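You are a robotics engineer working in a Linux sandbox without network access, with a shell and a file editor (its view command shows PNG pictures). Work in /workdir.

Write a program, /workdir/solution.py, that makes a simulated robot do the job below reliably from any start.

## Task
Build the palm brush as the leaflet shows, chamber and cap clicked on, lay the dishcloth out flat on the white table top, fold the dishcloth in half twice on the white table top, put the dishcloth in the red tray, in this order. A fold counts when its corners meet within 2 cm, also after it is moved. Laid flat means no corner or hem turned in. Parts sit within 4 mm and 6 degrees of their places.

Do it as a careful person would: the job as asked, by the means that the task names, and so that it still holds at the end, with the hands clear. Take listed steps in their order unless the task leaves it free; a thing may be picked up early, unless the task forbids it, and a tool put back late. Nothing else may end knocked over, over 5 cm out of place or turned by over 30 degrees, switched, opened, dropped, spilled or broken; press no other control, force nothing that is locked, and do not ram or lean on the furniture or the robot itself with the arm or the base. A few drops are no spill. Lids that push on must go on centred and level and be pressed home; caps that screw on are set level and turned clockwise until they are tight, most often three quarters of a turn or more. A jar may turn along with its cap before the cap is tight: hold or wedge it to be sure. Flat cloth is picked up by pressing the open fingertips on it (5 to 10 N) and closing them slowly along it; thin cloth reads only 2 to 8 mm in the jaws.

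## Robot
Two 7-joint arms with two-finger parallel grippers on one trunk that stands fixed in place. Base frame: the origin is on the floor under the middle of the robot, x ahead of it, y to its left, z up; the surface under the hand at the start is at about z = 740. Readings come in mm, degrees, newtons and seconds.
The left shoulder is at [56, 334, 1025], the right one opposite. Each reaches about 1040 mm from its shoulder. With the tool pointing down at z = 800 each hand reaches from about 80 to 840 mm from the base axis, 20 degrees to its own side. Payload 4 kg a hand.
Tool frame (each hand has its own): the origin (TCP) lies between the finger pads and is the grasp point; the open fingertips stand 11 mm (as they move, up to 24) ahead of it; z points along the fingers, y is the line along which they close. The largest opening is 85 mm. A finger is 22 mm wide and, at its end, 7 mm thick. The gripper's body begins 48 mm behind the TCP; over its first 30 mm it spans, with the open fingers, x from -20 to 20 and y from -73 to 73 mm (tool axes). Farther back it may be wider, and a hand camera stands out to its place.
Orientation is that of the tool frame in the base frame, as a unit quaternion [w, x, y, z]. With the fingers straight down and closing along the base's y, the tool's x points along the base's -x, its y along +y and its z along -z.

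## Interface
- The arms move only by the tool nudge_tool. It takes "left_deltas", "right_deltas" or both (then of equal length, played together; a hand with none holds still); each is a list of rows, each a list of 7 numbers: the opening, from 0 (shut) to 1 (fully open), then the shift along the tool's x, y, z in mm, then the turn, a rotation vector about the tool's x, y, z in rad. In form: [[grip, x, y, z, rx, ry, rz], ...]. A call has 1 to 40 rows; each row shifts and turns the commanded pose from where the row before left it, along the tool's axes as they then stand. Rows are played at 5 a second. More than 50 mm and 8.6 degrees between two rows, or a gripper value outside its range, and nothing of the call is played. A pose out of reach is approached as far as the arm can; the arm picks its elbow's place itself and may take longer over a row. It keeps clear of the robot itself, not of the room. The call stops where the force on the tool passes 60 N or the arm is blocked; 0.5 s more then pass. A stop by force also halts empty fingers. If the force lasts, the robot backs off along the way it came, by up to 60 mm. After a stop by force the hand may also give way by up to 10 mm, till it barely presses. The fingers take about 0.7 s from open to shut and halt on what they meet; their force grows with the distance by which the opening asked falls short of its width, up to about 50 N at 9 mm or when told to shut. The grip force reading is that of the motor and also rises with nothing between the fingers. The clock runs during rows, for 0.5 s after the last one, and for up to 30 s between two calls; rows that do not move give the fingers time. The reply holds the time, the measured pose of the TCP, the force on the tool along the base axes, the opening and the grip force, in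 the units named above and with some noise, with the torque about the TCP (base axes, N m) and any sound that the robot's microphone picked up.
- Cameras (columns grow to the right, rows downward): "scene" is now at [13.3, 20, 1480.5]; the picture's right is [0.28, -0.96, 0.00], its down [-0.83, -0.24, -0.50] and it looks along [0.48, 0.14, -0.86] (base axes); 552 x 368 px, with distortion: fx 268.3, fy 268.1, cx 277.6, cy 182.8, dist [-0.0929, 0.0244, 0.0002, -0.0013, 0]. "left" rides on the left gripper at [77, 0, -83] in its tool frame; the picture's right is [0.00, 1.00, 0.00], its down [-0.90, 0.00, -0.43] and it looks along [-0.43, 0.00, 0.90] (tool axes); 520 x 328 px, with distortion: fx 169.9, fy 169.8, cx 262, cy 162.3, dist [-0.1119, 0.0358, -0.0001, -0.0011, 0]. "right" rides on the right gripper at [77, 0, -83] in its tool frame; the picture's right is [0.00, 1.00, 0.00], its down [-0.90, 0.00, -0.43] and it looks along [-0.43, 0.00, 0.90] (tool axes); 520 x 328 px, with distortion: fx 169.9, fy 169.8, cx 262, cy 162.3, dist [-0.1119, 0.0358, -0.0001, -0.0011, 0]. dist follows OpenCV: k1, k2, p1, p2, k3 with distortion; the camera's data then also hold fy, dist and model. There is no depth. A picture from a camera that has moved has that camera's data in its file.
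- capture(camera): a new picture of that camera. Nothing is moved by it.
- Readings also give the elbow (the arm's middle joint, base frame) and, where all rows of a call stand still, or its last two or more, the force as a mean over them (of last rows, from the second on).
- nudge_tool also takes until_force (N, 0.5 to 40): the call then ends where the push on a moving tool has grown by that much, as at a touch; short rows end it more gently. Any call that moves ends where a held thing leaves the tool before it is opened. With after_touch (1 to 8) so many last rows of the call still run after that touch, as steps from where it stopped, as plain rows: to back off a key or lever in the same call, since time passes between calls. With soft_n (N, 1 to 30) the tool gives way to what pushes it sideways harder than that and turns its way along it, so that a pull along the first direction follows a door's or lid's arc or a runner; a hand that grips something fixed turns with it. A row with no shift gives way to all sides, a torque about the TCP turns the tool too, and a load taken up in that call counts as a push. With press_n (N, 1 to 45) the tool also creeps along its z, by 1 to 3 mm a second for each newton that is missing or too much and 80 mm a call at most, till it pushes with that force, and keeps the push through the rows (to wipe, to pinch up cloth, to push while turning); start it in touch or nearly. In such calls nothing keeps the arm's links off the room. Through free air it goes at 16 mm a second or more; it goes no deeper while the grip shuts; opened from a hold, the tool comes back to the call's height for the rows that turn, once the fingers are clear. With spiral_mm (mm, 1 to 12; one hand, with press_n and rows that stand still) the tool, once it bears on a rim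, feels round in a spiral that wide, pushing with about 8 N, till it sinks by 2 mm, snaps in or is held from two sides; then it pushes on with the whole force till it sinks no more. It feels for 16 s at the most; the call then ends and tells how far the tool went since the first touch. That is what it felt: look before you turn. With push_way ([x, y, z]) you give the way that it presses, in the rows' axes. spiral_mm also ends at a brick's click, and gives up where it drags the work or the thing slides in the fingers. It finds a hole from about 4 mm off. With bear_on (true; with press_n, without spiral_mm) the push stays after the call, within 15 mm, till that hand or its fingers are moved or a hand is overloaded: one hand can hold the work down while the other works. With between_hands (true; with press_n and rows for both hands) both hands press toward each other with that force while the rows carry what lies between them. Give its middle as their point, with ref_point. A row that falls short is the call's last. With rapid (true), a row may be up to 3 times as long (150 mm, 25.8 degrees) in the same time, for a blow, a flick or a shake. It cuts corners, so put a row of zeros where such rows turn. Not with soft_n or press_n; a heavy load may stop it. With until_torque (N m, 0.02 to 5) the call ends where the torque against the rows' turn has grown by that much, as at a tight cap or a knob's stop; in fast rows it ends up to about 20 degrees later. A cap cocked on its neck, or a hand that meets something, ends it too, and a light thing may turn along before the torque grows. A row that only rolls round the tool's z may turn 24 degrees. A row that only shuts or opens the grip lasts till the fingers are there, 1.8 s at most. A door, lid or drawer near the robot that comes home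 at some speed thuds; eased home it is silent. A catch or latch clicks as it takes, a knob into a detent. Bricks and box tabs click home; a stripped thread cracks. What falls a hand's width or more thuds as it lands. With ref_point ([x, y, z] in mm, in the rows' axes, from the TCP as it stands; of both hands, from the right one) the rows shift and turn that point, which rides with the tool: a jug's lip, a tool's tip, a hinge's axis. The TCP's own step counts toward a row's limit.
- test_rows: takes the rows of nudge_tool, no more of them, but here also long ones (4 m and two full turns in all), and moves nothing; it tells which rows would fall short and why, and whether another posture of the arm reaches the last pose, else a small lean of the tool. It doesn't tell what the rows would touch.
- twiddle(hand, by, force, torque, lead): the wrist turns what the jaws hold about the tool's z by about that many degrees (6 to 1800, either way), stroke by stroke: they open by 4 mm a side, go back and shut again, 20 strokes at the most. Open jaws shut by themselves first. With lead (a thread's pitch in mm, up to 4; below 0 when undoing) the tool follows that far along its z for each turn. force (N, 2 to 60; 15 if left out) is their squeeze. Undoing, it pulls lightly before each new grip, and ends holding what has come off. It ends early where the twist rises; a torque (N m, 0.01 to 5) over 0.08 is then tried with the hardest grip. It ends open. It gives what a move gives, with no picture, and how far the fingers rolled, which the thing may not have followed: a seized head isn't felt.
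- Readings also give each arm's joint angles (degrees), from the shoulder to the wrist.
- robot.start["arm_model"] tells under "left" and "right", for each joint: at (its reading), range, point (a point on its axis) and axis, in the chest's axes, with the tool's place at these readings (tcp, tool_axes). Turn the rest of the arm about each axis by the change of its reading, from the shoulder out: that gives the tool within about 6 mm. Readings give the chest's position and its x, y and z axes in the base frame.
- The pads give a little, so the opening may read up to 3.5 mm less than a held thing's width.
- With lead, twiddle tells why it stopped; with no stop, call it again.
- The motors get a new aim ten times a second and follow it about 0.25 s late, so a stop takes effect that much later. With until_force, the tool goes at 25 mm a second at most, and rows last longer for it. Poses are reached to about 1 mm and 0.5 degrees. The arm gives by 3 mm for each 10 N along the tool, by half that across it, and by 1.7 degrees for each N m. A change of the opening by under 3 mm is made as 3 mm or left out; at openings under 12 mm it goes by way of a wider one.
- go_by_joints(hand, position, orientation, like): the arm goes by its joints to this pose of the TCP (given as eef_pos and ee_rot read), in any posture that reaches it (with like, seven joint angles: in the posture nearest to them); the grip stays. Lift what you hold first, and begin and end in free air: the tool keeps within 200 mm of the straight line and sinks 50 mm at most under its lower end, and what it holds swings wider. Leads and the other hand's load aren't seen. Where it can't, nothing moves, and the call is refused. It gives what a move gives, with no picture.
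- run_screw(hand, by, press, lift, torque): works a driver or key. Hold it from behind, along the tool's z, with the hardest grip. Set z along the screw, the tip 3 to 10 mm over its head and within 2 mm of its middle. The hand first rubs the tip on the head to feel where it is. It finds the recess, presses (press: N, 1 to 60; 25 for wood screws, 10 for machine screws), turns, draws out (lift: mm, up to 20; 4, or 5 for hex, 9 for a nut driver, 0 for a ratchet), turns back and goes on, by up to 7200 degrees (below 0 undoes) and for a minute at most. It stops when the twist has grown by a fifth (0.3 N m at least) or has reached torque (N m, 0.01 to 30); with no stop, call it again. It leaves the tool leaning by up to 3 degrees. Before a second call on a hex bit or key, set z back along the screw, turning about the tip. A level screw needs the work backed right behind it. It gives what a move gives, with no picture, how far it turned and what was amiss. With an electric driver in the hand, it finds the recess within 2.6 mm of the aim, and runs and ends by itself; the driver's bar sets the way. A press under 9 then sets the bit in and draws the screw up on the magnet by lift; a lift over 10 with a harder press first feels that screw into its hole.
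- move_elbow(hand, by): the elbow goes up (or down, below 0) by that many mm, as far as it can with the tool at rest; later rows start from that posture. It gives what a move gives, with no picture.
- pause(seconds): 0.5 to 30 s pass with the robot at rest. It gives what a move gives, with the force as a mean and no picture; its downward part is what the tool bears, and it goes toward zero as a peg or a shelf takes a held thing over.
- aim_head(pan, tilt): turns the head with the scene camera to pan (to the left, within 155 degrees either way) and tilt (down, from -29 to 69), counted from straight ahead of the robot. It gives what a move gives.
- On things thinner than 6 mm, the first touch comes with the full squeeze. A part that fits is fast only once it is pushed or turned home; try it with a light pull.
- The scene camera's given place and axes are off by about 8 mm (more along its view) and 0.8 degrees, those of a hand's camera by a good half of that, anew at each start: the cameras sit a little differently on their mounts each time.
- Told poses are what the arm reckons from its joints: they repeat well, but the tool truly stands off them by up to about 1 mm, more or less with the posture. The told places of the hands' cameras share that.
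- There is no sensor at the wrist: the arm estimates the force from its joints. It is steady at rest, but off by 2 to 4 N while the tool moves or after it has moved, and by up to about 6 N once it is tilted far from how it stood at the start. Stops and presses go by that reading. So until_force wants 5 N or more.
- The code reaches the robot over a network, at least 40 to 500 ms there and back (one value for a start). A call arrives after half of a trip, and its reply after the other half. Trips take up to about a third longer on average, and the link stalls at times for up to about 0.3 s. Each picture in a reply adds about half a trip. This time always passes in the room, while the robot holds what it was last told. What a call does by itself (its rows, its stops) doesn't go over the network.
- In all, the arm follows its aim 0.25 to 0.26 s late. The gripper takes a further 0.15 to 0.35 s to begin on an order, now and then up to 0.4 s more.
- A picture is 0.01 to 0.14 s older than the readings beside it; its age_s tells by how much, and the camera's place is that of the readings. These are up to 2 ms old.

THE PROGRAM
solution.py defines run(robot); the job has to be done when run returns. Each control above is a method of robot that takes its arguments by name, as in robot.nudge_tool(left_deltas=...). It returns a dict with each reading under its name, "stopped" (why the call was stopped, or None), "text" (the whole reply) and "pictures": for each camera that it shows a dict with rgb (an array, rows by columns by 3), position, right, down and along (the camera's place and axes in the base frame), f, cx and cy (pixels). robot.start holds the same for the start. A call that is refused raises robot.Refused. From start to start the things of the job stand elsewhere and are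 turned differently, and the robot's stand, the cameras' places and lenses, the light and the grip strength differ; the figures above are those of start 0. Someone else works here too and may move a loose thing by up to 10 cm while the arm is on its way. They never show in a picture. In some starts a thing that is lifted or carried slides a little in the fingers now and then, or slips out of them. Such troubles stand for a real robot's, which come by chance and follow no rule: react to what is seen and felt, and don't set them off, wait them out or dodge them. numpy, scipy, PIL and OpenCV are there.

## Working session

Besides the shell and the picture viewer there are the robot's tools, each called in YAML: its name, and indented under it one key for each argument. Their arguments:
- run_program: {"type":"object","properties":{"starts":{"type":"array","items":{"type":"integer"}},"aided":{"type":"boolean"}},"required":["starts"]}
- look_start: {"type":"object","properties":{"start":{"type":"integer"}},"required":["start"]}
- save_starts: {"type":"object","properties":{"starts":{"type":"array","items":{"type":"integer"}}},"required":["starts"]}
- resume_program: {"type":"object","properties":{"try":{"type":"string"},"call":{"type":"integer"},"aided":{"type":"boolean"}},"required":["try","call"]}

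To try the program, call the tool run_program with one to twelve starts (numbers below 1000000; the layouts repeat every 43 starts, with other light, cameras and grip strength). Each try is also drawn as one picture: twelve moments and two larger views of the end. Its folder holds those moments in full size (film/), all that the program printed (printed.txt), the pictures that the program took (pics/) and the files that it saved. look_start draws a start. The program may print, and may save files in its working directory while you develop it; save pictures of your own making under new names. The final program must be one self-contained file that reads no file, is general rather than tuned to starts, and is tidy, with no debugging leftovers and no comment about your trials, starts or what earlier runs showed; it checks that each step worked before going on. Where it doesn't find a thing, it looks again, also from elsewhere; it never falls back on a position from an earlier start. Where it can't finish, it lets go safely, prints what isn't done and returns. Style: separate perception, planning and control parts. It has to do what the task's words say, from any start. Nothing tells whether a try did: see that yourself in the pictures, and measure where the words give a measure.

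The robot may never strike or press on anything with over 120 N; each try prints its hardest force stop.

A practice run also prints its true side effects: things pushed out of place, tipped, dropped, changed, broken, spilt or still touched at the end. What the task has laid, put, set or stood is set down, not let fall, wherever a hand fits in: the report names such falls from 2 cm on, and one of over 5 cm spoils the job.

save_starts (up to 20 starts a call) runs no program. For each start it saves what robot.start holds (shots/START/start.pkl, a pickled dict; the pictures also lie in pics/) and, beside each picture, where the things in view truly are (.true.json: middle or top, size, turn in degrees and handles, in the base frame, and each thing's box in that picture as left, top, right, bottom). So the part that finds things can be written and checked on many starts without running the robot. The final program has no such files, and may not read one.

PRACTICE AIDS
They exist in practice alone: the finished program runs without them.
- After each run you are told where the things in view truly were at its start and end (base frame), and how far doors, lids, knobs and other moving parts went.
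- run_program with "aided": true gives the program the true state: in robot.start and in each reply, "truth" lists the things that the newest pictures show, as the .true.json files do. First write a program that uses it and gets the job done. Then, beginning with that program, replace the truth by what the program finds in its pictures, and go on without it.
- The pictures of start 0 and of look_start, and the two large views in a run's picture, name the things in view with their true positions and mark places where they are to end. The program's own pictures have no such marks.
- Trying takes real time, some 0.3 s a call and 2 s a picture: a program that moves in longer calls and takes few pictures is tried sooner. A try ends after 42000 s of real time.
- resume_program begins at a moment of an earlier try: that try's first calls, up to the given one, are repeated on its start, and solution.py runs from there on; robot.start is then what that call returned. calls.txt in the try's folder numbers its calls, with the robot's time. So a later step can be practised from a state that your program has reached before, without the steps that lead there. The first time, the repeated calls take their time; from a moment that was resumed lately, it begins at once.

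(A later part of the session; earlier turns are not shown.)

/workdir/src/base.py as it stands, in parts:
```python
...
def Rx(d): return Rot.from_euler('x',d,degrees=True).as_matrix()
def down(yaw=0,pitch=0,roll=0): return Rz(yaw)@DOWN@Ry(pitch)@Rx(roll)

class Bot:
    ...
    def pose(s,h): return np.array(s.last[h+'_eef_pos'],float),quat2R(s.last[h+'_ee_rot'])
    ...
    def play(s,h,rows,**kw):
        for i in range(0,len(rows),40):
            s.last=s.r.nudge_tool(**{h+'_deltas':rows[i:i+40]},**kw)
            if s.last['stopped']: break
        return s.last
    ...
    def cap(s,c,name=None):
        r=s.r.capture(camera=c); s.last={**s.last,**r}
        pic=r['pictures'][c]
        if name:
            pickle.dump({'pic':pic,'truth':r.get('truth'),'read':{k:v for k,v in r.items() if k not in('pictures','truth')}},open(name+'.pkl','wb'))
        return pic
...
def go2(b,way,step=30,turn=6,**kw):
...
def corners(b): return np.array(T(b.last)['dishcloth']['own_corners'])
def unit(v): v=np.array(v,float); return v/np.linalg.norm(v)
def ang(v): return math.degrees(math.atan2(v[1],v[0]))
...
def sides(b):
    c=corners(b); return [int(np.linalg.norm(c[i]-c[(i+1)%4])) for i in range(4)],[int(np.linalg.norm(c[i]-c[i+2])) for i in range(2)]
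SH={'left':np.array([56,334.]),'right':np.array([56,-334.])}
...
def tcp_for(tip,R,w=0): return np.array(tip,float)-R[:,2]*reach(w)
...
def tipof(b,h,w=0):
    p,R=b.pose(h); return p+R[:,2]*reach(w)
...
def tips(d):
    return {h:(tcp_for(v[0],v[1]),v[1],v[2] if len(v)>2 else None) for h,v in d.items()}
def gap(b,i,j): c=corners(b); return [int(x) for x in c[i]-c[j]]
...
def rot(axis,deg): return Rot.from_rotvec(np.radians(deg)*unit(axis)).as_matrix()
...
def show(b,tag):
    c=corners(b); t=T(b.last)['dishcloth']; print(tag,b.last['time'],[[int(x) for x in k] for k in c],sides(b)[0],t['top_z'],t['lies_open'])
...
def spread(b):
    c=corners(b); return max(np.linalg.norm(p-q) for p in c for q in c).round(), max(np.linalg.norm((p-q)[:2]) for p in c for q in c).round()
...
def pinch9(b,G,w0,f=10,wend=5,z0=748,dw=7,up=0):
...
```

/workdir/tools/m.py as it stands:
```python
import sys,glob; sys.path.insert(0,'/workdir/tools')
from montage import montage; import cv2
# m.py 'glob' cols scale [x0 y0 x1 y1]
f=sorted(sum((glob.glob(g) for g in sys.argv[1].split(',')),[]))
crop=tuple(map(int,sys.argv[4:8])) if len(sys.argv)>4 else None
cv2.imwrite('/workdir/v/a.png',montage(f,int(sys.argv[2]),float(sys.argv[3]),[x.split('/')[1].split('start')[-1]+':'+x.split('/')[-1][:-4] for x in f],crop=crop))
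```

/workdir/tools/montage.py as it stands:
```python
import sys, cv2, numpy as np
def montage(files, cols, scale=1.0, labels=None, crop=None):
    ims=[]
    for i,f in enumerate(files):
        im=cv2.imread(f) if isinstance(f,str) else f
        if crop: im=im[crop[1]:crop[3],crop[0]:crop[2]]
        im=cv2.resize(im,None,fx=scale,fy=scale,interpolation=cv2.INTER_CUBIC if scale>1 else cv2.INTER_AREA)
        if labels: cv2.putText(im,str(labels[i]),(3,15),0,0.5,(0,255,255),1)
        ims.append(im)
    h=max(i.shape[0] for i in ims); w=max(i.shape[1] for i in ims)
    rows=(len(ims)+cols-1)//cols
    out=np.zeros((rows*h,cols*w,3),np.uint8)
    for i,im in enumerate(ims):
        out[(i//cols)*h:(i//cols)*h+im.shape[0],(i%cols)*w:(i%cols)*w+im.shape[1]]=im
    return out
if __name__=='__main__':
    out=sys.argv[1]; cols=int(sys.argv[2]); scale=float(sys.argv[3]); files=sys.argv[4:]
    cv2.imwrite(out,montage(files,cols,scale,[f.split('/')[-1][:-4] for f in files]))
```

```bash
cd /workdir
cat >> src/base.py <<'EOF'
SG={'left':1,'right':-1}; H=('left','right')
def dirv(a): return np.array([math.cos(math.radians(a)),math.sin(math.radians(a))])
def unwrap(h,p,yaw):
    az=ang(np.array(p[:2])-SH[h])
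    return az+(yaw-az)%360 if h=='left' else az-(az-yaw)%360
def yaw_of(R): return ang(R[:2,1])-90
def spin(b,want):
    rows={}
    for h,y in want.items():
        p,R=b.pose(h); rows[h]=y-unwrap(h,p,yaw_of(R))
    n=int(max(abs(v) for v in rows.values())/22)+1
    b.last=b.r.nudge_tool(**{h+'_deltas':[[b.grip[h],0,0,0,0,0,-math.radians(v)/n]]*n for h,v in rows.items()})
def wristd(h,tip,R): return np.linalg.norm(np.array(tip)-333*R[:,2]-[*SH[h],1025.])
def bar(m,z,th,s,fwd=None,lean=0,pitch=(0,0)):
    """hands on a line (right->left = th), cameras outward; lean: wrists toward fwd"""
    v=dirv(th); out={}
    for h,pt in zip(H,pitch):
        p=[*(np.array(m)+v*SG[h]*s/2),z]; R=down(th+180 if h=='left' else th,-pt)
        if fwd is not None:
            for a in range(int(lean),60):
                S=rot([-fwd[1],fwd[0],0],a)@R
                if wristd(h,p,S)<722: break
            else: S=rot([-fwd[1],fwd[0],0],lean)@R
            R=S
        out[h]=(p,R)
    return out
def pin(B): return {h:(np.array(B[h][0][:2]),B[h][1]) for h in B}
EOF
cat > src/exp34.py <<'EOF'
def run(robot):
    b=Bot(robot); b.cap('scene')
    c=corners(b)[:,:2]; v=unit(c[0]+c[3]-c[1]-c[2]); m=c.mean(0); th=ang(v); s=296-24
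    go2(b,tips({'left':([m[0],m[1]+150,860],down(20)),'right':([m[0],m[1]-150,860],down(-90))}),turn=8); spin(b,{'left':270,'right':-270})
    go2(b,tips(bar(m,790,th,s)))
    print(pinch9(b,pin(bar(m,0,th,s)),40,8)); show(b,'pinched')
    f=dirv(95); S=np.array([460.,-185])
    go2(b,tips(bar(m,895,th,s)),step=20); show(b,'up')
    go2(b,[tips(bar((m+S-f*180)/2,900,50,s,dirv(140))),tips(bar(S-f*185,895,5,s,f))],step=25); show(b,'turned'); b.cap('scene')
    go2(b,[tips(bar(S-f*t,z,5,s,f,l)) for t,z,l in((150,872,5),(25,772,18),(0,749,25))],step=15)
    go2(b,{h:(None,None,26/85) for h in H})
    go2(b,[tips(bar(S+f*t,z,5,s,f,l)) for t,z,l in((20,762,25),(20,810,10))],step=12); show(b,'fold1'); print(gap(b,0,3),gap(b,1,2))
    c=corners(b)[:,:2]; e=unit(c[0]+c[3]-c[1]-c[2]); n=np.array([-e[1],e[0]]); th=ang(n); m=c.mean(0)+n*72; s=120
    go2(b,[tips(bar(m,850,50,250,dirv(140))),tips(bar(m,820,th,s,pitch=(6,0)))],turn=8); b.cap('left'); b.cap('right')
    print(pinch9(b,pin(bar(m+n*1.5,0,th,s+3,pitch=(4,0))),40,10)); show(b,'pinched')
    s+=3; pt=(4,0)
    go2(b,tips(bar(m,895,th,s,pitch=pt)),step=20); show(b,'up'); b.cap('right')
    f=dirv(0); S=np.array([480.,m[1]])
    go2(b,tips(bar(S-f*190,895,90,s,pitch=pt)),step=25); show(b,'shift')
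    go2(b,[tips(bar(S-f*t,z,90,s,f,l,pt)) for t,z,l in((150,872,0),(25,774,8),(0,751,12))],step=15); show(b,'laid')
    go2(b,{h:(None,None,26/85) for h in H})
    go2(b,[tips(bar(S+f*t,z,90,s,f,l,pt)) for t,z,l in((10,770,12),(-30,830,0))],step=12); show(b,'fold2'); print(spread(b))
    b.cap('scene'); b.cap('left'); b.cap('right')
EOF
cat src/base.py src/exp34.py > solution.py
```

```text
(no output)
```

resume_program:
  try: "020_start40"
  call: 31
  aided: true

```text
start 40: the program ran to its end; ended at 134 s after 30 calls; force stops 0; side effects: none; picture: runs/042_start40/film.png
truly, at the start (base frame, mm): drip dish middle [612.0, 316.0, 756.0], turned -161.0 degrees; drain grid middle [578.0, 12.0, 748.0], turned -63.0 degrees; bristle head middle [674.0, 144.0, 758.0], turned -109.0 degrees; soap chamber middle [594.0, 148.0, 759.0], turned -110.0 degrees; push cap middle [485.0, 209.0, 750.0], turned -12.0 degrees; dishcloth middle [545.0, -224.0, 758.0], its own corners [[465.0, -197.0, 742.0], [527.0, -297.0, 741.0], [671.0, -293.0, 744.0], [565.0, -74.0, 741.0]], 40% lying open; white table top top [610.0, 150.0, 740.0], turned 90.0 degrees; set tray top [363.0, 21.0, 744.0], turned -106.0 degrees; sandal soap middle [455.0, 315.0, 749.0], turned -81.0 degrees; rose soap middle [370.0, 315.0, 749.0], turned -95.0 degrees; sampler box right back ear middle [511.0, 414.0, 741.0], turned to 0.0 degrees (shut 90.0, open 0.0); sampler box right side middle [422.0, 414.0, 741.0], turned to -0.0 degrees (shut 90.0, open 0.0); sampler box right lid wing middle [598.0, 425.0, 741.0], turned to 0.0 degrees (shut 90.0, open 0.0); sampler box right front ear middle [332.0, 414.0, 741.0], turned to -0.0 degrees (shut 90.0, open 0.0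); red tray middle [363.0, 21.0, 754.0], turned -106.0 degrees; sampler box back wall middle [512.0, 520.0, 741.0], turned to -0.0 degrees (shut 90.0, open 0.0)
truly, at the end (base frame, mm): drip dish middle [612.0, 316.0, 756.0], turned -161.0 degrees; drain grid middle [578.0, 12.0, 748.0], turned -63.0 degrees; bristle head middle [674.0, 144.0, 758.0], turned -109.0 degrees; push cap middle [485.0, 209.0, 750.0], turned -12.0 degrees; dishcloth middle [415.0, -238.0, 748.0], its own corners [[342.0, -257.0, 741.0], [321.0, -252.0, 741.0], [346.0, -319.0, 741.0], [372.0, -302.0, 743.0]], 28% lying open; set tray top [363.0, 21.0, 744.0], turned -106.0 degrees; red tray middle [363.0, 21.0, 754.0], turned -106.0 degrees; sweeper cover middle [580.0, -680.0, 757.0], turned -90.0 degrees
truly, parts that move: sampler box right back ear turns from 90 (shut) to 0 (open) degrees: 0 at the start, 0 to 0 on the way, 0 at the end; sampler box right side turns from 90 (shut) to 0 (open) degrees: -0 at the start, -0 to -0 on the way, -0 at the end; sampler box right lid wing turns from 90 (shut) to 0 (open) degrees: 0 at the start, 0 to 0 on the way, 0 at the end; sampler box right front ear turns from 90 (shut) to 0 (open) degrees: -0 at the start, -0 to -0 on the way, -0 at the end; sampler box back wall turns from 90 (shut) to 0 (open) degrees: -0 at the start, -0 to -0 on the way, -0 at the end
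{'left': 't9.0 tip741.6 w4.8 f2.7 > w2.4 f44.6', 'right': 't9.0 tip742.0 w4.8 f0.2 > w2.4 f45.3'}
pinched 82.7 [[349, -106, 741], [363, -403, 741], [624, -395, 743], [611, -97, 741]] [297, 261, 298, 262] 765.0 0.9
up 85.1 [[485, -101, 756], [481, -396, 759], [505, -398, 759], [489, -102, 757]] [295, 24, 296, 4] 906.0 0.08
turned 89.5 [[625, -364, 761], [332, -376, 761], [331, -392, 760], [626, -367, 770]] [293, 16, 296, 9] 908.0 0.1
fold1 98.8 [[620, -303, 741], [326, -328, 741], [322, -333, 743], [618, -305, 741]] [295, 6, 297, 2] 747.0 0.52
[2, 2, 0] [4, 5, -2]
{'left': 't6.7 tip741.9 w5.3 f7.7 > w5.3 f7.2 >> w3.2 f32.9', 'right': 't6.7 tip742.9 w5.3 f2.8 > w2.4 f44.3'}
pinched 119.9 [[606, -308, 741], [345, -331, 741], [342, -335, 743], [603, -309, 741]] [262, 5, 262, 3] 758.0 0.46
up 122.3 [[489, -285, 741], [444, -288, 741], [463, -323, 759], [480, -317, 762]] [45, 43, 18, 39] 905.0 0.09
shift 125.1 [[305, -277, 741], [299, -274, 741], [285, -321, 764], [300, -315, 764]] [6, 54, 16, 44] 909.0 0.08
laid 129.4 [[342, -257, 741], [322, -252, 741], [346, -319, 741], [372, -302, 743]] [20, 71, 31, 54] 775.0 0.26
fold2 133.3 [[342, -257, 741], [321, -252, 741], [346, -319, 741], [372, -302, 743]] [21, 71, 31, 54] 775.0 0.28
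(np.float64(72.0), np.float64(72.0))
```

```bash
cd /workdir; python tools/m.py "$(ls runs/042_start40/pics/*.png | tail -7 | tr '\n' ',')" 3 1
```

```text
(no output)
```

View /workdir/v/a.png

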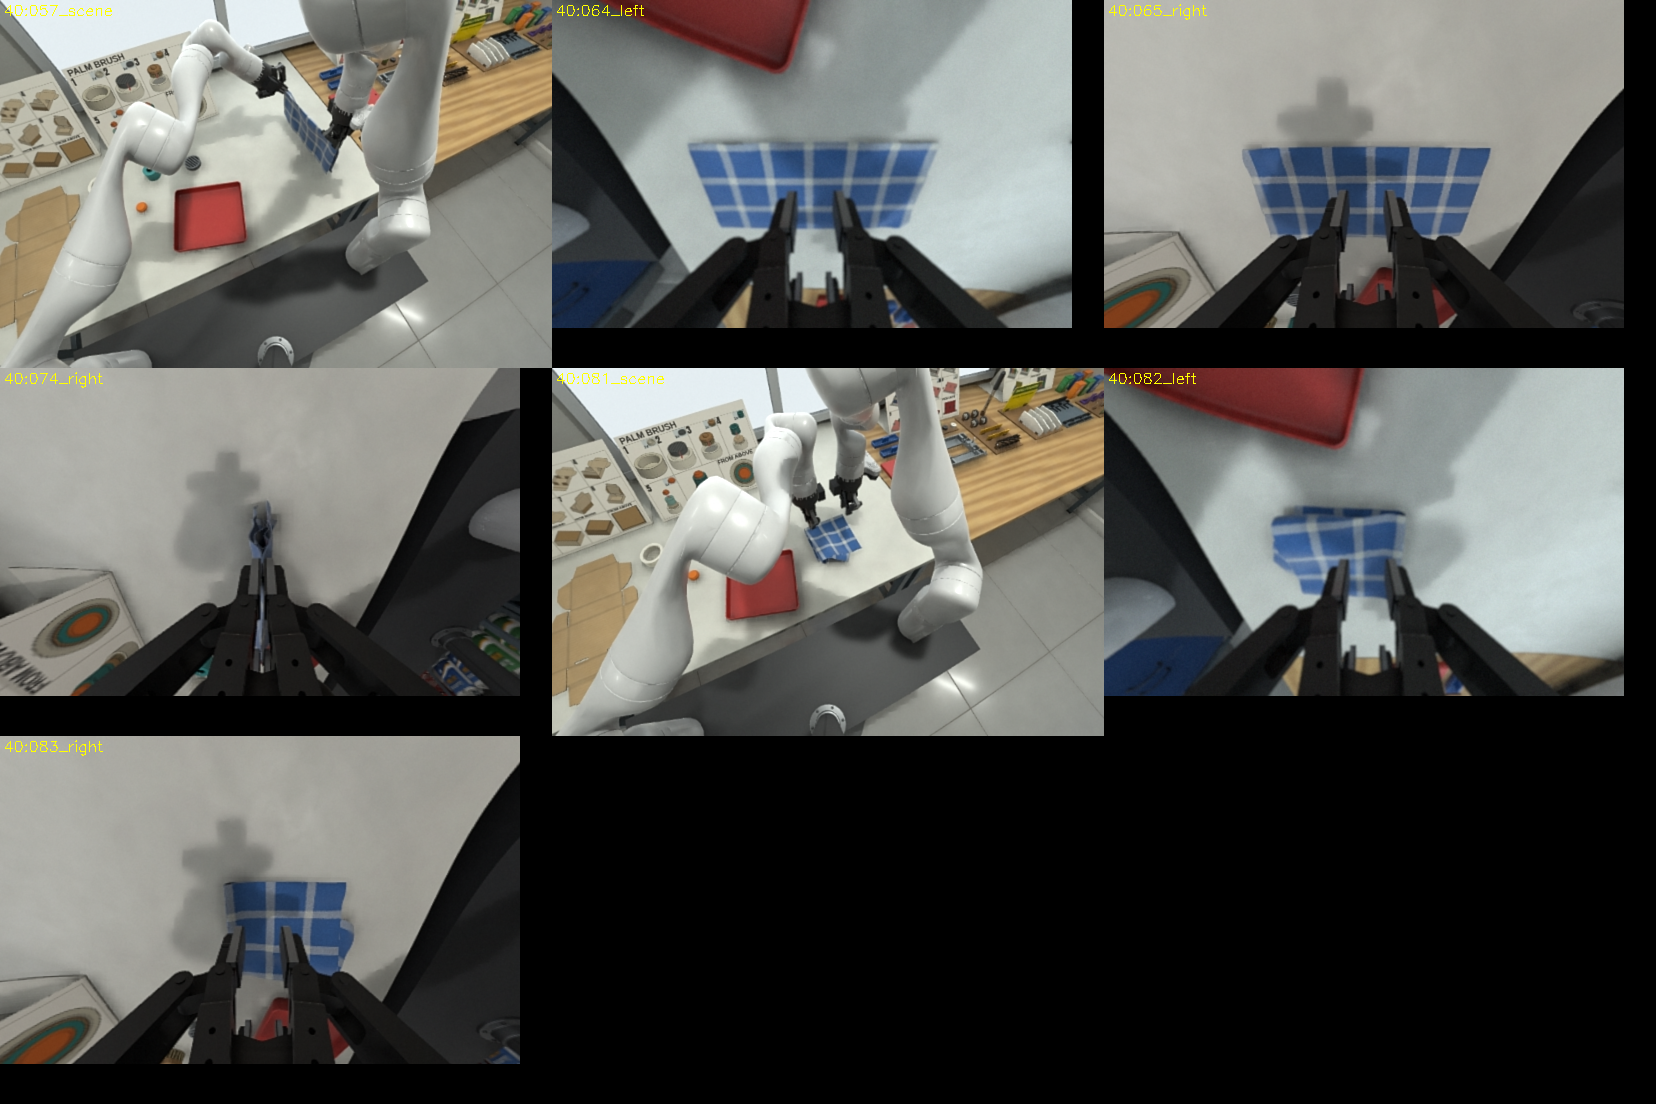

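```bash
cd /workdir; grep -n "" runs/042_start40/calls.txt | sed -n '42,50p' | cut -d: -f2 | tr '\n' ';'
cat >> src/base.py <<'EOF'
def unpinch(b,h,w1,f=6):
    ws=[8,8]+list(np.arange(14,w1+1,7))
    b.last=b.r.nudge_tool(**{h+'_deltas':[[float(w)/85,0,0,0,0,0,0] for w in ws]},press_n=f); b.grip[h]=ws[-1]/85
def trials(b,L):
    h='right'
    go2(b,{'left':([450,200,1000],down(200),None)},turn=8,step=45)
    for k,(ins,dy,w0,f,roll) in enumerate(L):
        b.cap('scene'); c=corners(b)[:,:2]; e=unit(c[0]-c[1]); n=np.array([-e[1],e[0]]); M=(c[0]+c[1])/2
        R=down(ang(n)+dy)@Rx(roll); G={h:(M+n*ins,R)}
        if k==0: go2(b,tips({h:([*G[h][0],830],down(60),w0/85)}),turn=8)
        go2(b,tips({h:([*G[h][0],790],R,w0/85)}),turn=8); b.cap('right'); s0=sides(b)[0]; ov=-((c[2]+c[3])/2-M)@n
        s=pinch9(b,G,w0,f)[h]; p=b.pose(h)[0]; s1=sides(b)[0]
        go2(b,{h:(p+[0,0,45],None,None)},step=15); s2=sides(b)[0]; b.cap('right')
        print(L[k],f'over{ov:.0f}',s[s.index('>'):],s0[::2],s1[::2],s2[::2])
        go2(b,{h:(p+[0,0,3],None,None)},step=15); unpinch(b,h,w0+8)
        go2(b,{h:(p+[0,0,50],None,None)})
EOF
cat > src/exp35.py <<'EOF'
def run(robot):
    b=Bot(robot)
    trials(b,[(19,0,40,10,0),(5,0,40,10,0),(26,0,40,10,0),(12,0,40,10,0),(19,0,48,10,0),(9,25,44,10,0)])
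EOF
cat src/base.py src/exp35.py > solution.py
```

```text
42 95.1 s nudge_tool;43 96.4 s nudge_tool;44 98.8 s nudge_tool;45 102.2 s nudge_tool;46 102.5 s capture;47 102.8 s capture;48 104.3 s nudge_tool;49 111.0 s nudge_tool;50 116.7 s nudge_tool;
```

resume_program:
  try: "042_start40"
  call: 47
  aided: true

```text
start 40: the program ran to its end; ended at 232 s after 74 calls; force stops 0; side effects: none; picture: runs/043_start40/film.png
truly, at the start (base frame, mm): drip dish middle [612.0, 316.0, 756.0], turned -161.0 degrees; drain grid middle [578.0, 12.0, 748.0], turned -63.0 degrees; bristle head middle [674.0, 144.0, 758.0], turned -109.0 degrees; soap chamber middle [594.0, 148.0, 759.0], turned -110.0 degrees; push cap middle [485.0, 209.0, 750.0], turned -12.0 degrees; dishcloth middle [545.0, -224.0, 758.0], its own corners [[465.0, -197.0, 742.0], [527.0, -297.0, 741.0], [671.0, -293.0, 744.0], [565.0, -74.0, 741.0]], 40% lying open; white table top top [610.0, 150.0, 740.0], turned 90.0 degrees; set tray top [363.0, 21.0, 744.0], turned -106.0 degrees; sandal soap middle [455.0, 315.0, 749.0], turned -81.0 degrees; rose soap middle [370.0, 315.0, 749.0], turned -95.0 degrees; sampler box right back ear middle [511.0, 414.0, 741.0], turned to 0.0 degrees (shut 90.0, open 0.0); sampler box right side middle [422.0, 414.0, 741.0], turned to -0.0 degrees (shut 90.0, open 0.0); sampler box right lid wing middle [598.0, 425.0, 741.0], turned to 0.0 degrees (shut 90.0, open 0.0); sampler box right front ear middle [332.0, 414.0, 741.0], turned to -0.0 degrees (shut 90.0, open 0.0); red tray middle [363.0, 21.0, 754.0], turned -106.0 degrees; sampler box back wall middle [512.0, 520.0, 741.0], turned to -0.0 degrees (shut 90.0, open 0.0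)
truly, at the end (base frame, mm): drip dish middle [612.0, 316.0, 756.0], turned -161.0 degrees; drain grid middle [578.0, 12.0, 748.0], turned -63.0 degrees; bristle head middle [674.0, 144.0, 758.0], turned -109.0 degrees; soap chamber middle [594.0, 148.0, 759.0], turned -110.0 degrees; push cap middle [485.0, 209.0, 750.0], turned -12.0 degrees; dishcloth middle [447.0, -282.0, 744.0], its own corners [[563.0, -367.0, 743.0], [311.0, -343.0, 741.0], [343.0, -375.0, 741.0], [547.0, -365.0, 741.0]], 48% lying open; white table top top [610.0, 150.0, 740.0], turned 90.0 degrees; set tray top [363.0, 21.0, 744.0], turned -106.0 degrees; sandal soap middle [455.0, 315.0, 749.0], turned -81.0 degrees; rose soap middle [370.0, 315.0, 749.0], turned -95.0 degrees; red tray middle [363.0, 21.0, 754.0], turned -106.0 degrees; sampler box right side middle [422.0, 414.0, 741.0], turned to -0.0 degrees (shut 90.0, open 0.0); sampler box right back ear middle [511.0, 414.0, 741.0], turned to 0.0 degrees (shut 90.0, open 0.0); sampler box right front ear middle [332.0, 414.0, 741.0], turned to -0.0 degrees (shut 90.0, open 0.0); sweeper cover middle [580.0, -680.0, 757.0], turned -90.0 degrees; sampler box right lid wing middle [598.0, 425.0, 741.0], turned to 0.0 degrees (shut 90.0, open 0.0)
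truly, parts that move: sampler box right back ear turns from 90 (shut) to 0 (open) degrees: 0 at the start, 0 to 0 on the way, 0 at the end; sampler box right side turns from 90 (shut) to 0 (open) degrees: -0 at the start, -0 to -0 on the way, -0 at the end; sampler box right lid wing turns from 90 (shut) to 0 (open) degrees: 0 at the start, 0 to 0 on the way, 0 at the end; sampler box right front ear turns from 90 (shut) to 0 (open) degrees: -0 at the start, -0 to -0 on the way, -0 at the end; sampler box back wall turns from 90 (shut) to 0 (open) degrees: -0 at the start, -0 to -0 on the way, -0 at the end; sampler box lid turns from 90 (shut) to 0 (open) degrees: -0 at the start, -0 to -0 on the way, -0 at the end
(19, 0, 40, 10, 0) over3 > w2.4 f44.6 [295, 297] [257, 252] [258, 219]
(5, 0, 40, 10, 0) over11 > w6.0 f4.7 >> w3.2 f45.3 [293, 261] [261, 228] [228, 192]
(26, 0, 40, 10, 0) over11 > w9.5 f45.1 [277, 245] [248, 212] [229, 189]
(12, 0, 40, 10, 0) over12 > w9.5 f44.4 [290, 256] [258, 223] [245, 202]
(19, 0, 48, 10, 0) over14 > w4.8 f4.5 >> w3.2 f45.4 [282, 242] [237, 186] [208, 154]
(9, 25, 44, 10, 0) over13 > w4.4 f15.2 >> w3.6 f42.1 [268, 232] [249, 190] [221, 158]
```

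```bash
cd /workdir; python tools/m.py 'runs/043_start40/pics/*right.png' 4 1.3 110 70 410 270
```

```text
(no output)
```

View /workdir/v/a.png

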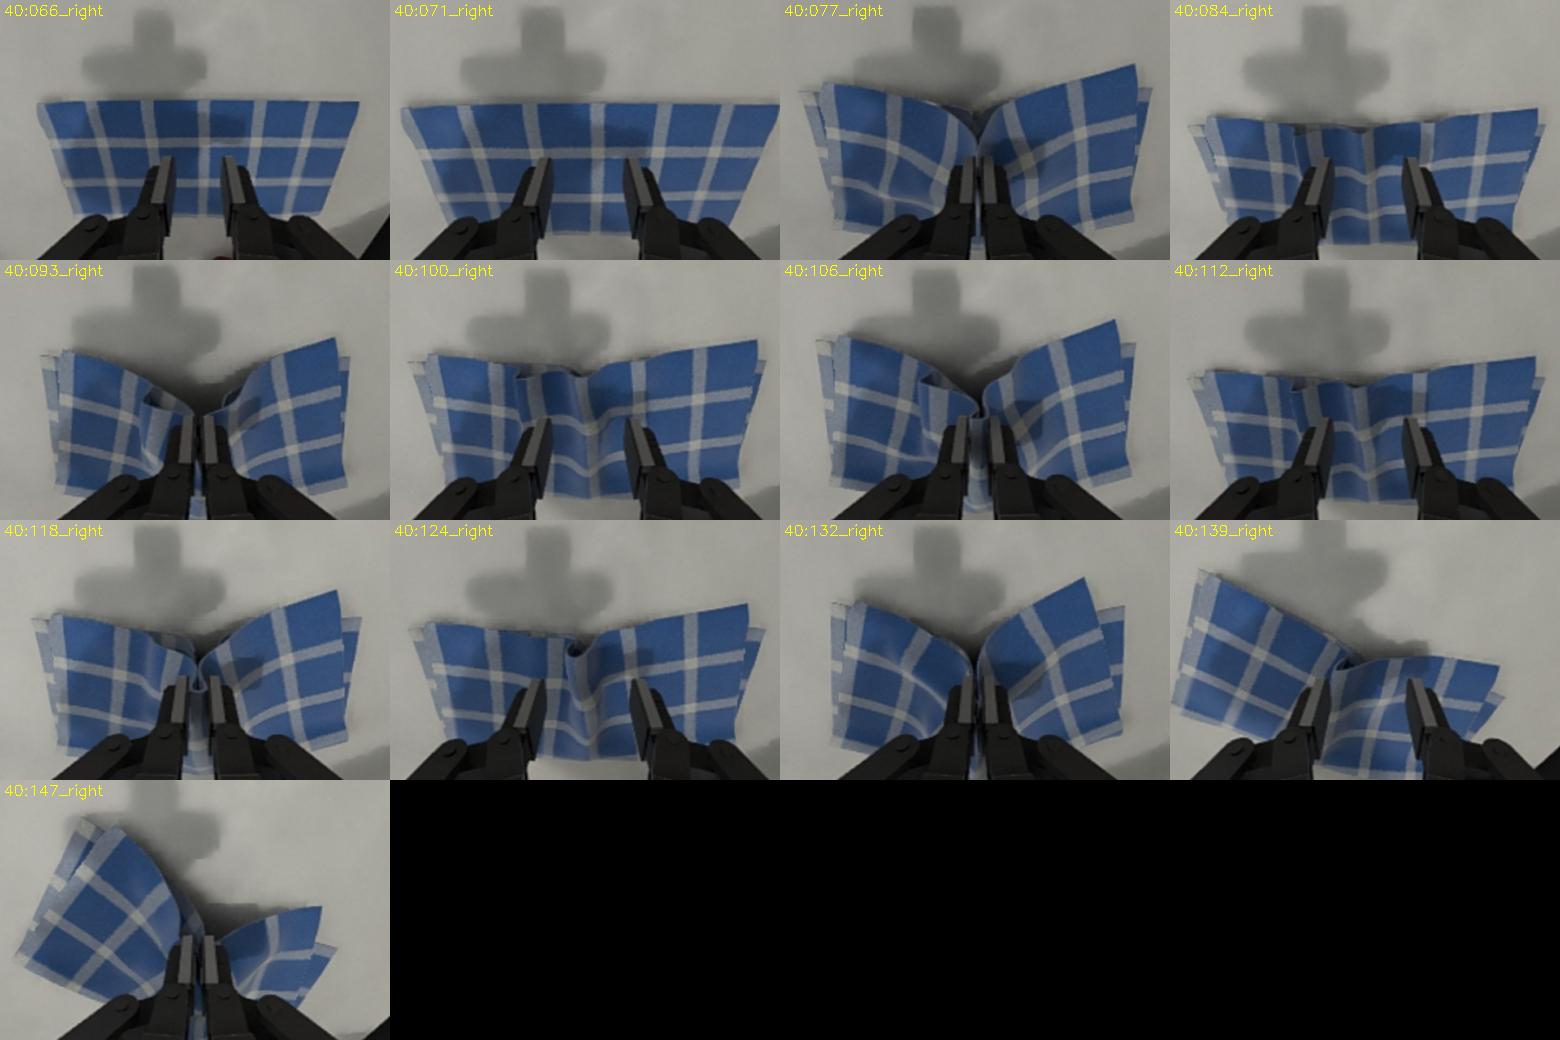

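```bash
cd /workdir
cat > src/exp36.py <<'EOF'
def run(robot):
    b=Bot(robot); h='right'
    go2(b,{'left':([450,200,1000],down(200),None)},turn=8,step=45)
    b.cap('scene'); c=corners(b)[:,:2]; e=unit(c[0]-c[1]); n=np.array([-e[1],e[0]]); M=(c[0]+c[1])/2
    R=down(ang(n)); P=M+n*17; w0=40
    go2(b,{h:(tcp_for([*P,748],R,w0),R,w0/85)})
    b.play(h,[[w0/85,0,0,0,0,0,0]]*4,press_n=10)
    for w in (33,26,19,12,5):
        b.play(h,[[w/85,0,0,0,0,0,0]],press_n=10); b.cap(h); print(w,b.last[h+'_grip_width'],b.last[h+'_grasp_force'],tipof(b,h,w)[2].round(1),sides(b)[0])
    b.play(h,[[0]*7]); b.grip[h]=0; b.cap(h); print(b.last[h+'_grip_width'],b.last[h+'_grasp_force']); p=b.pose(h)[0]
    for z in (6,12,20):
        go2(b,{h:(p+[0,0,z],None,None)}); b.cap(h); print(b.last[h+'_grip_width'],sides(b)[0])
    go2(b,{h:(p+[0,0,2],None,None)}); go2(b,{h:(None,None,20/85)}); b.cap(h)
    b.play(h,[[12/85,0,0,0,0,0,0],[5/85,0,0,0,0,0,0]],press_n=10); b.play(h,[[0]*7]); b.grip[h]=0; b.cap(h); print(b.last[h+'_grip_width'],b.last[h+'_grasp_force'])
    go2(b,{h:(p+[0,0,40],None,None)}); b.cap(h); print(b.last[h+'_grip_width'],sides(b)[0])
EOF
cat src/base.py src/exp36.py > solution.py
```

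```text
(no output)
```

resume_program:
  try: "042_start40"
  call: 47
  aided: true

```text
start 40: the program ran to its end; ended at 133 s after 30 calls; force stops 0; side effects: dish cloth is still touched; picture: runs/044_start40/film.png
truly, at the start (base frame, mm): drip dish middle [612.0, 316.0, 756.0], turned -161.0 degrees; drain grid middle [578.0, 12.0, 748.0], turned -63.0 degrees; bristle head middle [674.0, 144.0, 758.0], turned -109.0 degrees; soap chamber middle [594.0, 148.0, 759.0], turned -110.0 degrees; push cap middle [485.0, 209.0, 750.0], turned -12.0 degrees; dishcloth middle [545.0, -224.0, 758.0], its own corners [[465.0, -197.0, 742.0], [527.0, -297.0, 741.0], [671.0, -293.0, 744.0], [565.0, -74.0, 741.0]], 40% lying open; white table top top [610.0, 150.0, 740.0], turned 90.0 degrees; set tray top [363.0, 21.0, 744.0], turned -106.0 degrees; sandal soap middle [455.0, 315.0, 749.0], turned -81.0 degrees; rose soap middle [370.0, 315.0, 749.0], turned -95.0 degrees; sampler box right back ear middle [511.0, 414.0, 741.0], turned to 0.0 degrees (shut 90.0, open 0.0); sampler box right side middle [422.0, 414.0, 741.0], turned to -0.0 degrees (shut 90.0, open 0.0); sampler box right lid wing middle [598.0, 425.0, 741.0], turned to 0.0 degrees (shut 90.0, open 0.0); sampler box right front ear middle [332.0, 414.0, 741.0], turned to -0.0 degrees (shut 90.0, open 0.0); red tray middle [363.0, 21.0, 754.0], turned -106.0 degrees; sampler box back wall middle [512.0, 520.0, 741.0], turned to -0.0 degrees (shut 90.0, open 0.0)
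truly, at the end (base frame, mm): drip dish middle [612.0, 316.0, 756.0], turned -161.0 degrees; drain grid middle [578.0, 12.0, 748.0], turned -63.0 degrees; bristle head middle [674.0, 144.0, 758.0], turned -109.0 degrees; soap chamber middle [594.0, 148.0, 759.0], turned -110.0 degrees; push cap middle [485.0, 209.0, 750.0], turned -12.0 degrees; dishcloth middle [467.0, -261.0, 748.0], its own corners [[610.0, -318.0, 744.0], [344.0, -348.0, 741.0], [362.0, -357.0, 741.0], [591.0, -326.0, 741.0]], 47% lying open; white table top top [610.0, 150.0, 740.0], turned 90.0 degrees; set tray top [363.0, 21.0, 744.0], turned -106.0 degrees; sandal soap middle [455.0, 315.0, 749.0], turned -81.0 degrees; rose soap middle [370.0, 315.0, 749.0], turned -95.0 degrees; red tray middle [363.0, 21.0, 754.0], turned -106.0 degrees; sampler box right side middle [422.0, 414.0, 741.0], turned to -0.0 degrees (shut 90.0, open 0.0); sampler box right back ear middle [511.0, 414.0, 741.0], turned to 0.0 degrees (shut 90.0, open 0.0); sampler box right front ear middle [332.0, 414.0, 741.0], turned to -0.0 degrees (shut 90.0, open 0.0); sampler box right lid wing middle [598.0, 425.0, 741.0], turned to 0.0 degrees (shut 90.0, open 0.0); sweeper cover middle [580.0, -680.0, 757.0], turned -90.0 degrees
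truly, parts that move: sampler box right back ear turns from 90 (shut) to 0 (open) degrees: 0 at the start, 0 to 0 on the way, 0 at the end; sampler box right side turns from 90 (shut) to 0 (open) degrees: -0 at the start, -0 to -0 on the way, -0 at the end; sampler box right lid wing turns from 90 (shut) to 0 (open) degrees: 0 at the start, 0 to 0 on the way, 0 at the end; sampler box right front ear turns from 90 (shut) to 0 (open) degrees: -0 at the start, -0 to -0 on the way, -0 at the end; sampler box back wall turns from 90 (shut) to 0 (open) degrees: -0 at the start, -0 to -0 on the way, -0 at the end; sampler box front wall turns from 90 (shut) to 0 (open) degrees: -0 at the start, -0 to -0 on the way, -0 at the end; sampler box lid turns from 90 (shut) to 0 (open) degrees: -0 at the start, -0 to -0 on the way, -0 at the end
33 31.3 1.6 742.9 [282, 7, 284, 2]
26 25.7 1.8 742.8 [277, 7, 278, 2]
19 18.9 1.6 743.1 [268, 7, 268, 3]
12 11.2 1.5 743.1 [259, 7, 259, 3]
5 5.3 1.5 743.1 [257, 7, 255, 5]
2.4 44.7
2.4 [257, 6, 255, 4]
2.4 [259, 6, 255, 5]
2.4 [258, 7, 250, 6]
2.4 44.4
2.4 [267, 20, 231, 20]
```

```bash
cd /workdir; python tools/m.py "$(ls runs/044_start40/pics/*right.png | tail -12 | tr '\n' ',')" 4 3.6 207 140 317 230
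```

```text
(no output)
```

View /workdir/v/a.png

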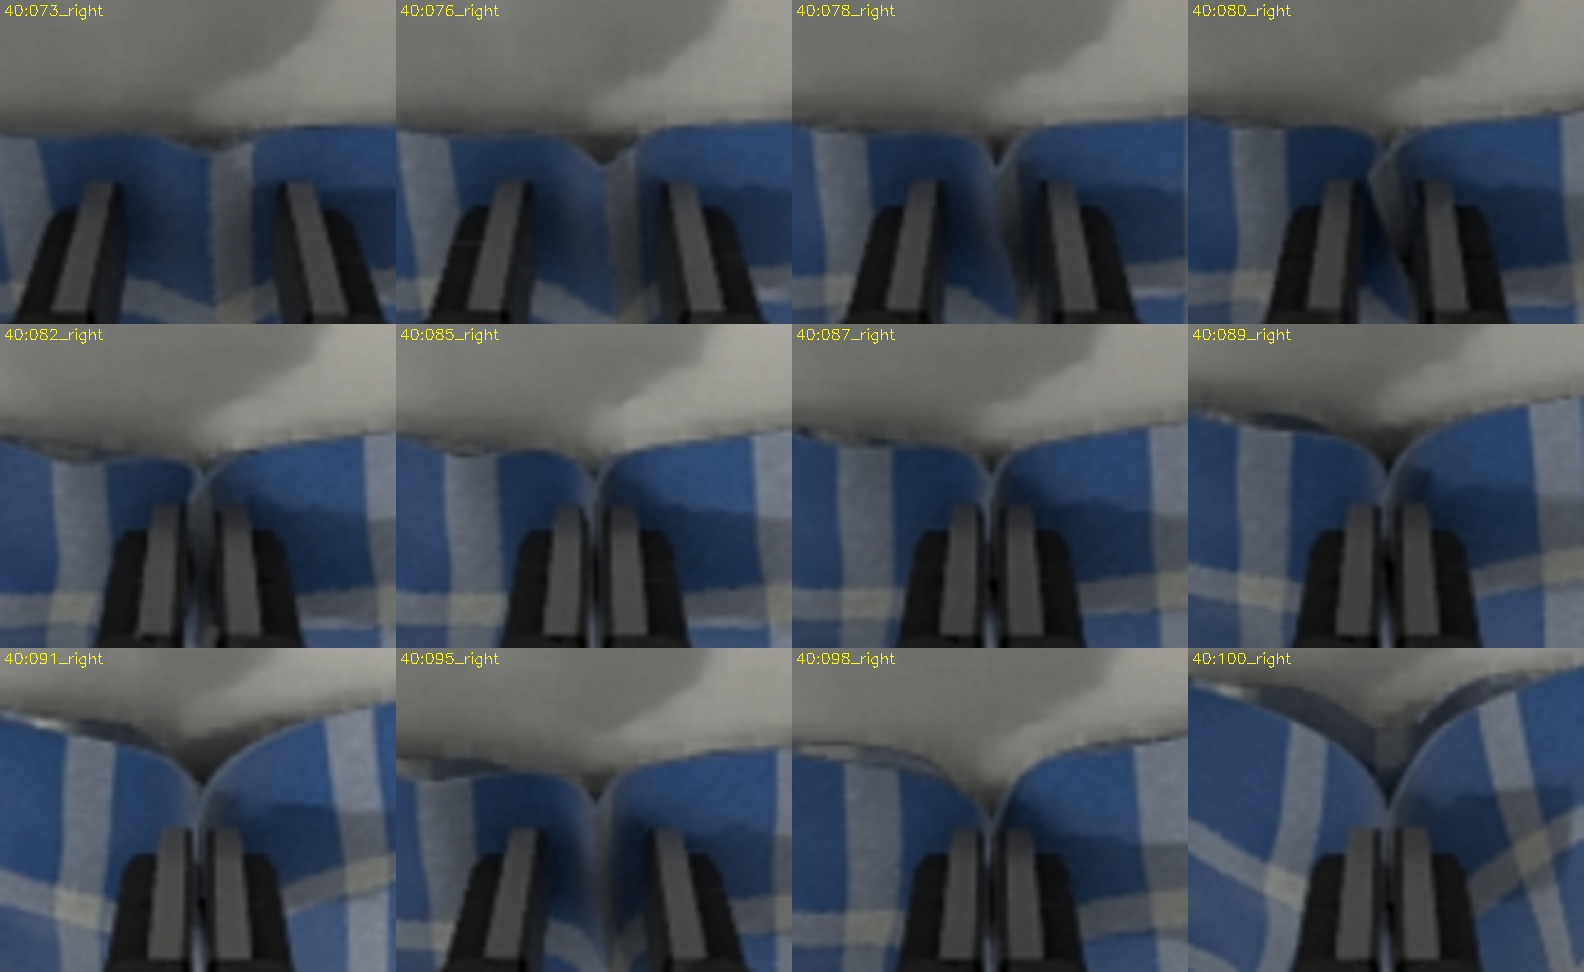

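```bash
cd /workdir
cat >> src/base.py <<'EOF'
def gather(b,G,w0,f=10,wend=8,z0=747):
    go2(b,{h:(tcp_for([*G[h][0],z0],G[h][1],w0),G[h][1],w0/85) for h in G})
    ws=[w0]*4+[w for w in np.arange(w0-7,wend+3.5,-7)]+[wend]
    b.last=b.r.nudge_tool(**{h+'_deltas':[[float(w)/85,0,0,0,0,0,0] for w in ws] for h in G},press_n=f)
    for h in G: b.grip[h]=wend/85
    go2(b,{h:(tcp_for([*G[h][0],750],G[h][1],wend),G[h][1],None) for h in G})
def fold2(b,ins=12,w1=40,w2=40,S=None):
    b.cap('scene')
    c=corners(b)[:,:2]; e=unit(c[0]+c[3]-c[1]-c[2]); n=np.array([-e[1],e[0]]); th=ang(n); s=147-12-ins; m=c.mean(0)+n*(ins+s/2); pt=(4,0)
    G=pin(bar(m,0,th,s,pitch=pt))
    go2(b,tips(bar(m,790,th,s,pitch=pt)))
    if w1: gather(b,G,w1); print(sides(b)[0])
    print(pinch9(b,G,w2,10)); show(b,'pinched'); b.cap('right')
    go2(b,tips(bar(m,885,th,s,pitch=pt)),step=20); show(b,'up'); b.cap('right')
    f=dirv(0); S=np.array([480.,m[1]])
    go2(b,tips(bar(S-f*190,885,90,s,pitch=pt)),step=25)
    go2(b,[tips(bar(S-f*t,z,90,s,f,l,pt)) for t,z,l in((150,858,0),(25,774,8),(0,751,12))],step=15); show(b,'laid')
    go2(b,{h:(None,None,30/85) for h in H})
    go2(b,[tips(bar(S+f*t,z,90,s,f,l,pt)) for t,z,l in((25,770,12),(25,800,5),(-50,830,0))],step=12); show(b,'fold2'); print(spread(b))
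    b.cap('left'); b.cap('right')
EOF
cat > src/exp37.py <<'EOF'
def run(robot):
    b=Bot(robot); fold2(b,12,40,40)
EOF
cat src/base.py src/exp37.py > solution.py
```

```text
(no output)
```

resume_program:
  try: "042_start40"
  call: 47
  aided: true

```text
start 40: the program ran to its end; ended at 144 s after 19 calls; force stops 0; side effects: none; picture: runs/045_start40/film.png
truly, at the start (base frame, mm): drip dish middle [612.0, 316.0, 756.0], turned -161.0 degrees; drain grid middle [578.0, 12.0, 748.0], turned -63.0 degrees; bristle head middle [674.0, 144.0, 758.0], turned -109.0 degrees; soap chamber middle [594.0, 148.0, 759.0], turned -110.0 degrees; push cap middle [485.0, 209.0, 750.0], turned -12.0 degrees; dishcloth middle [545.0, -224.0, 758.0], its own corners [[465.0, -197.0, 742.0], [527.0, -297.0, 741.0], [671.0, -293.0, 744.0], [565.0, -74.0, 741.0]], 40% lying open; white table top top [610.0, 150.0, 740.0], turned 90.0 degrees; set tray top [363.0, 21.0, 744.0], turned -106.0 degrees; sandal soap middle [455.0, 315.0, 749.0], turned -81.0 degrees; rose soap middle [370.0, 315.0, 749.0], turned -95.0 degrees; sampler box right back ear middle [511.0, 414.0, 741.0], turned to 0.0 degrees (shut 90.0, open 0.0); sampler box right side middle [422.0, 414.0, 741.0], turned to -0.0 degrees (shut 90.0, open 0.0); sampler box right lid wing middle [598.0, 425.0, 741.0], turned to 0.0 degrees (shut 90.0, open 0.0); sampler box right front ear middle [332.0, 414.0, 741.0], turned to -0.0 degrees (shut 90.0, open 0.0); red tray middle [363.0, 21.0, 754.0], turned -106.0 degrees; sampler box back wall middle [512.0, 520.0, 741.0], turned to -0.0 degrees (shut 90.0, open 0.0)
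truly, at the end (base frame, mm): drip dish middle [612.0, 316.0, 756.0], turned -161.0 degrees; drain grid middle [578.0, 12.0, 748.0], turned -63.0 degrees; bristle head middle [674.0, 144.0, 758.0], turned -109.0 degrees; push cap middle [485.0, 209.0, 750.0], turned -12.0 degrees; dishcloth middle [431.0, -245.0, 744.0], its own corners [[351.0, -307.0, 741.0], [359.0, -314.0, 747.0], [359.0, -317.0, 748.0], [367.0, -315.0, 744.0]], 26% lying open; red tray middle [363.0, 21.0, 754.0], turned -106.0 degrees; sweeper cover middle [580.0, -680.0, 757.0], turned -90.0 degrees
truly, parts that move: sampler box right back ear turns from 90 (shut) to 0 (open) degrees: 0 at the start, 0 to 0 on the way, 0 at the end; sampler box right side turns from 90 (shut) to 0 (open) degrees: -0 at the start, -0 to -0 on the way, -0 at the end; sampler box right lid wing turns from 90 (shut) to 0 (open) degrees: 0 at the start, 0 to 0 on the way, 0 at the end; sampler box right front ear turns from 90 (shut) to 0 (open) degrees: -0 at the start, -0 to -0 on the way, -0 at the end; sampler box back wall turns from 90 (shut) to 0 (open) degrees: -0 at the start, -0 to -0 on the way, -0 at the end
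[266, 6, 266, 3]
{'left': 't4.2 tip742.1 w4.8 f5.0 > w4.8 f5.1 >> w3.6 f32.6', 'right': 't4.2 tip743.5 w7.7 f12.6 > w7.1 f11.7 >> w3.6 f44.6'}
pinched 128.6 [[601, -298, 743], [353, -324, 741], [351, -328, 743], [586, -303, 741]] [249, 4, 236, 15] 769.0 0.42
up 131.3 [[474, -303, 745], [463, -313, 757], [447, -319, 761], [473, -312, 760]] [19, 17, 26, 17] 904.0 0.08
laid 138.5 [[351, -309, 741], [359, -316, 746], [359, -320, 748], [367, -317, 744]] [11, 4, 9, 18] 775.0 0.23
fold2 143.5 [[351, -307, 741], [359, -314, 747], [359, -317, 748], [367, -315, 744]] [12, 3, 9, 18] 762.0 0.26
(np.float64(18.0), np.float64(18.0))
```

```bash
cd /workdir; python tools/m.py "$(ls runs/045_start40/pics/*t.png | tail -4 | tr '\n' ',')" 4 1.3 110 50 410 270
```

```text
(no output)
```

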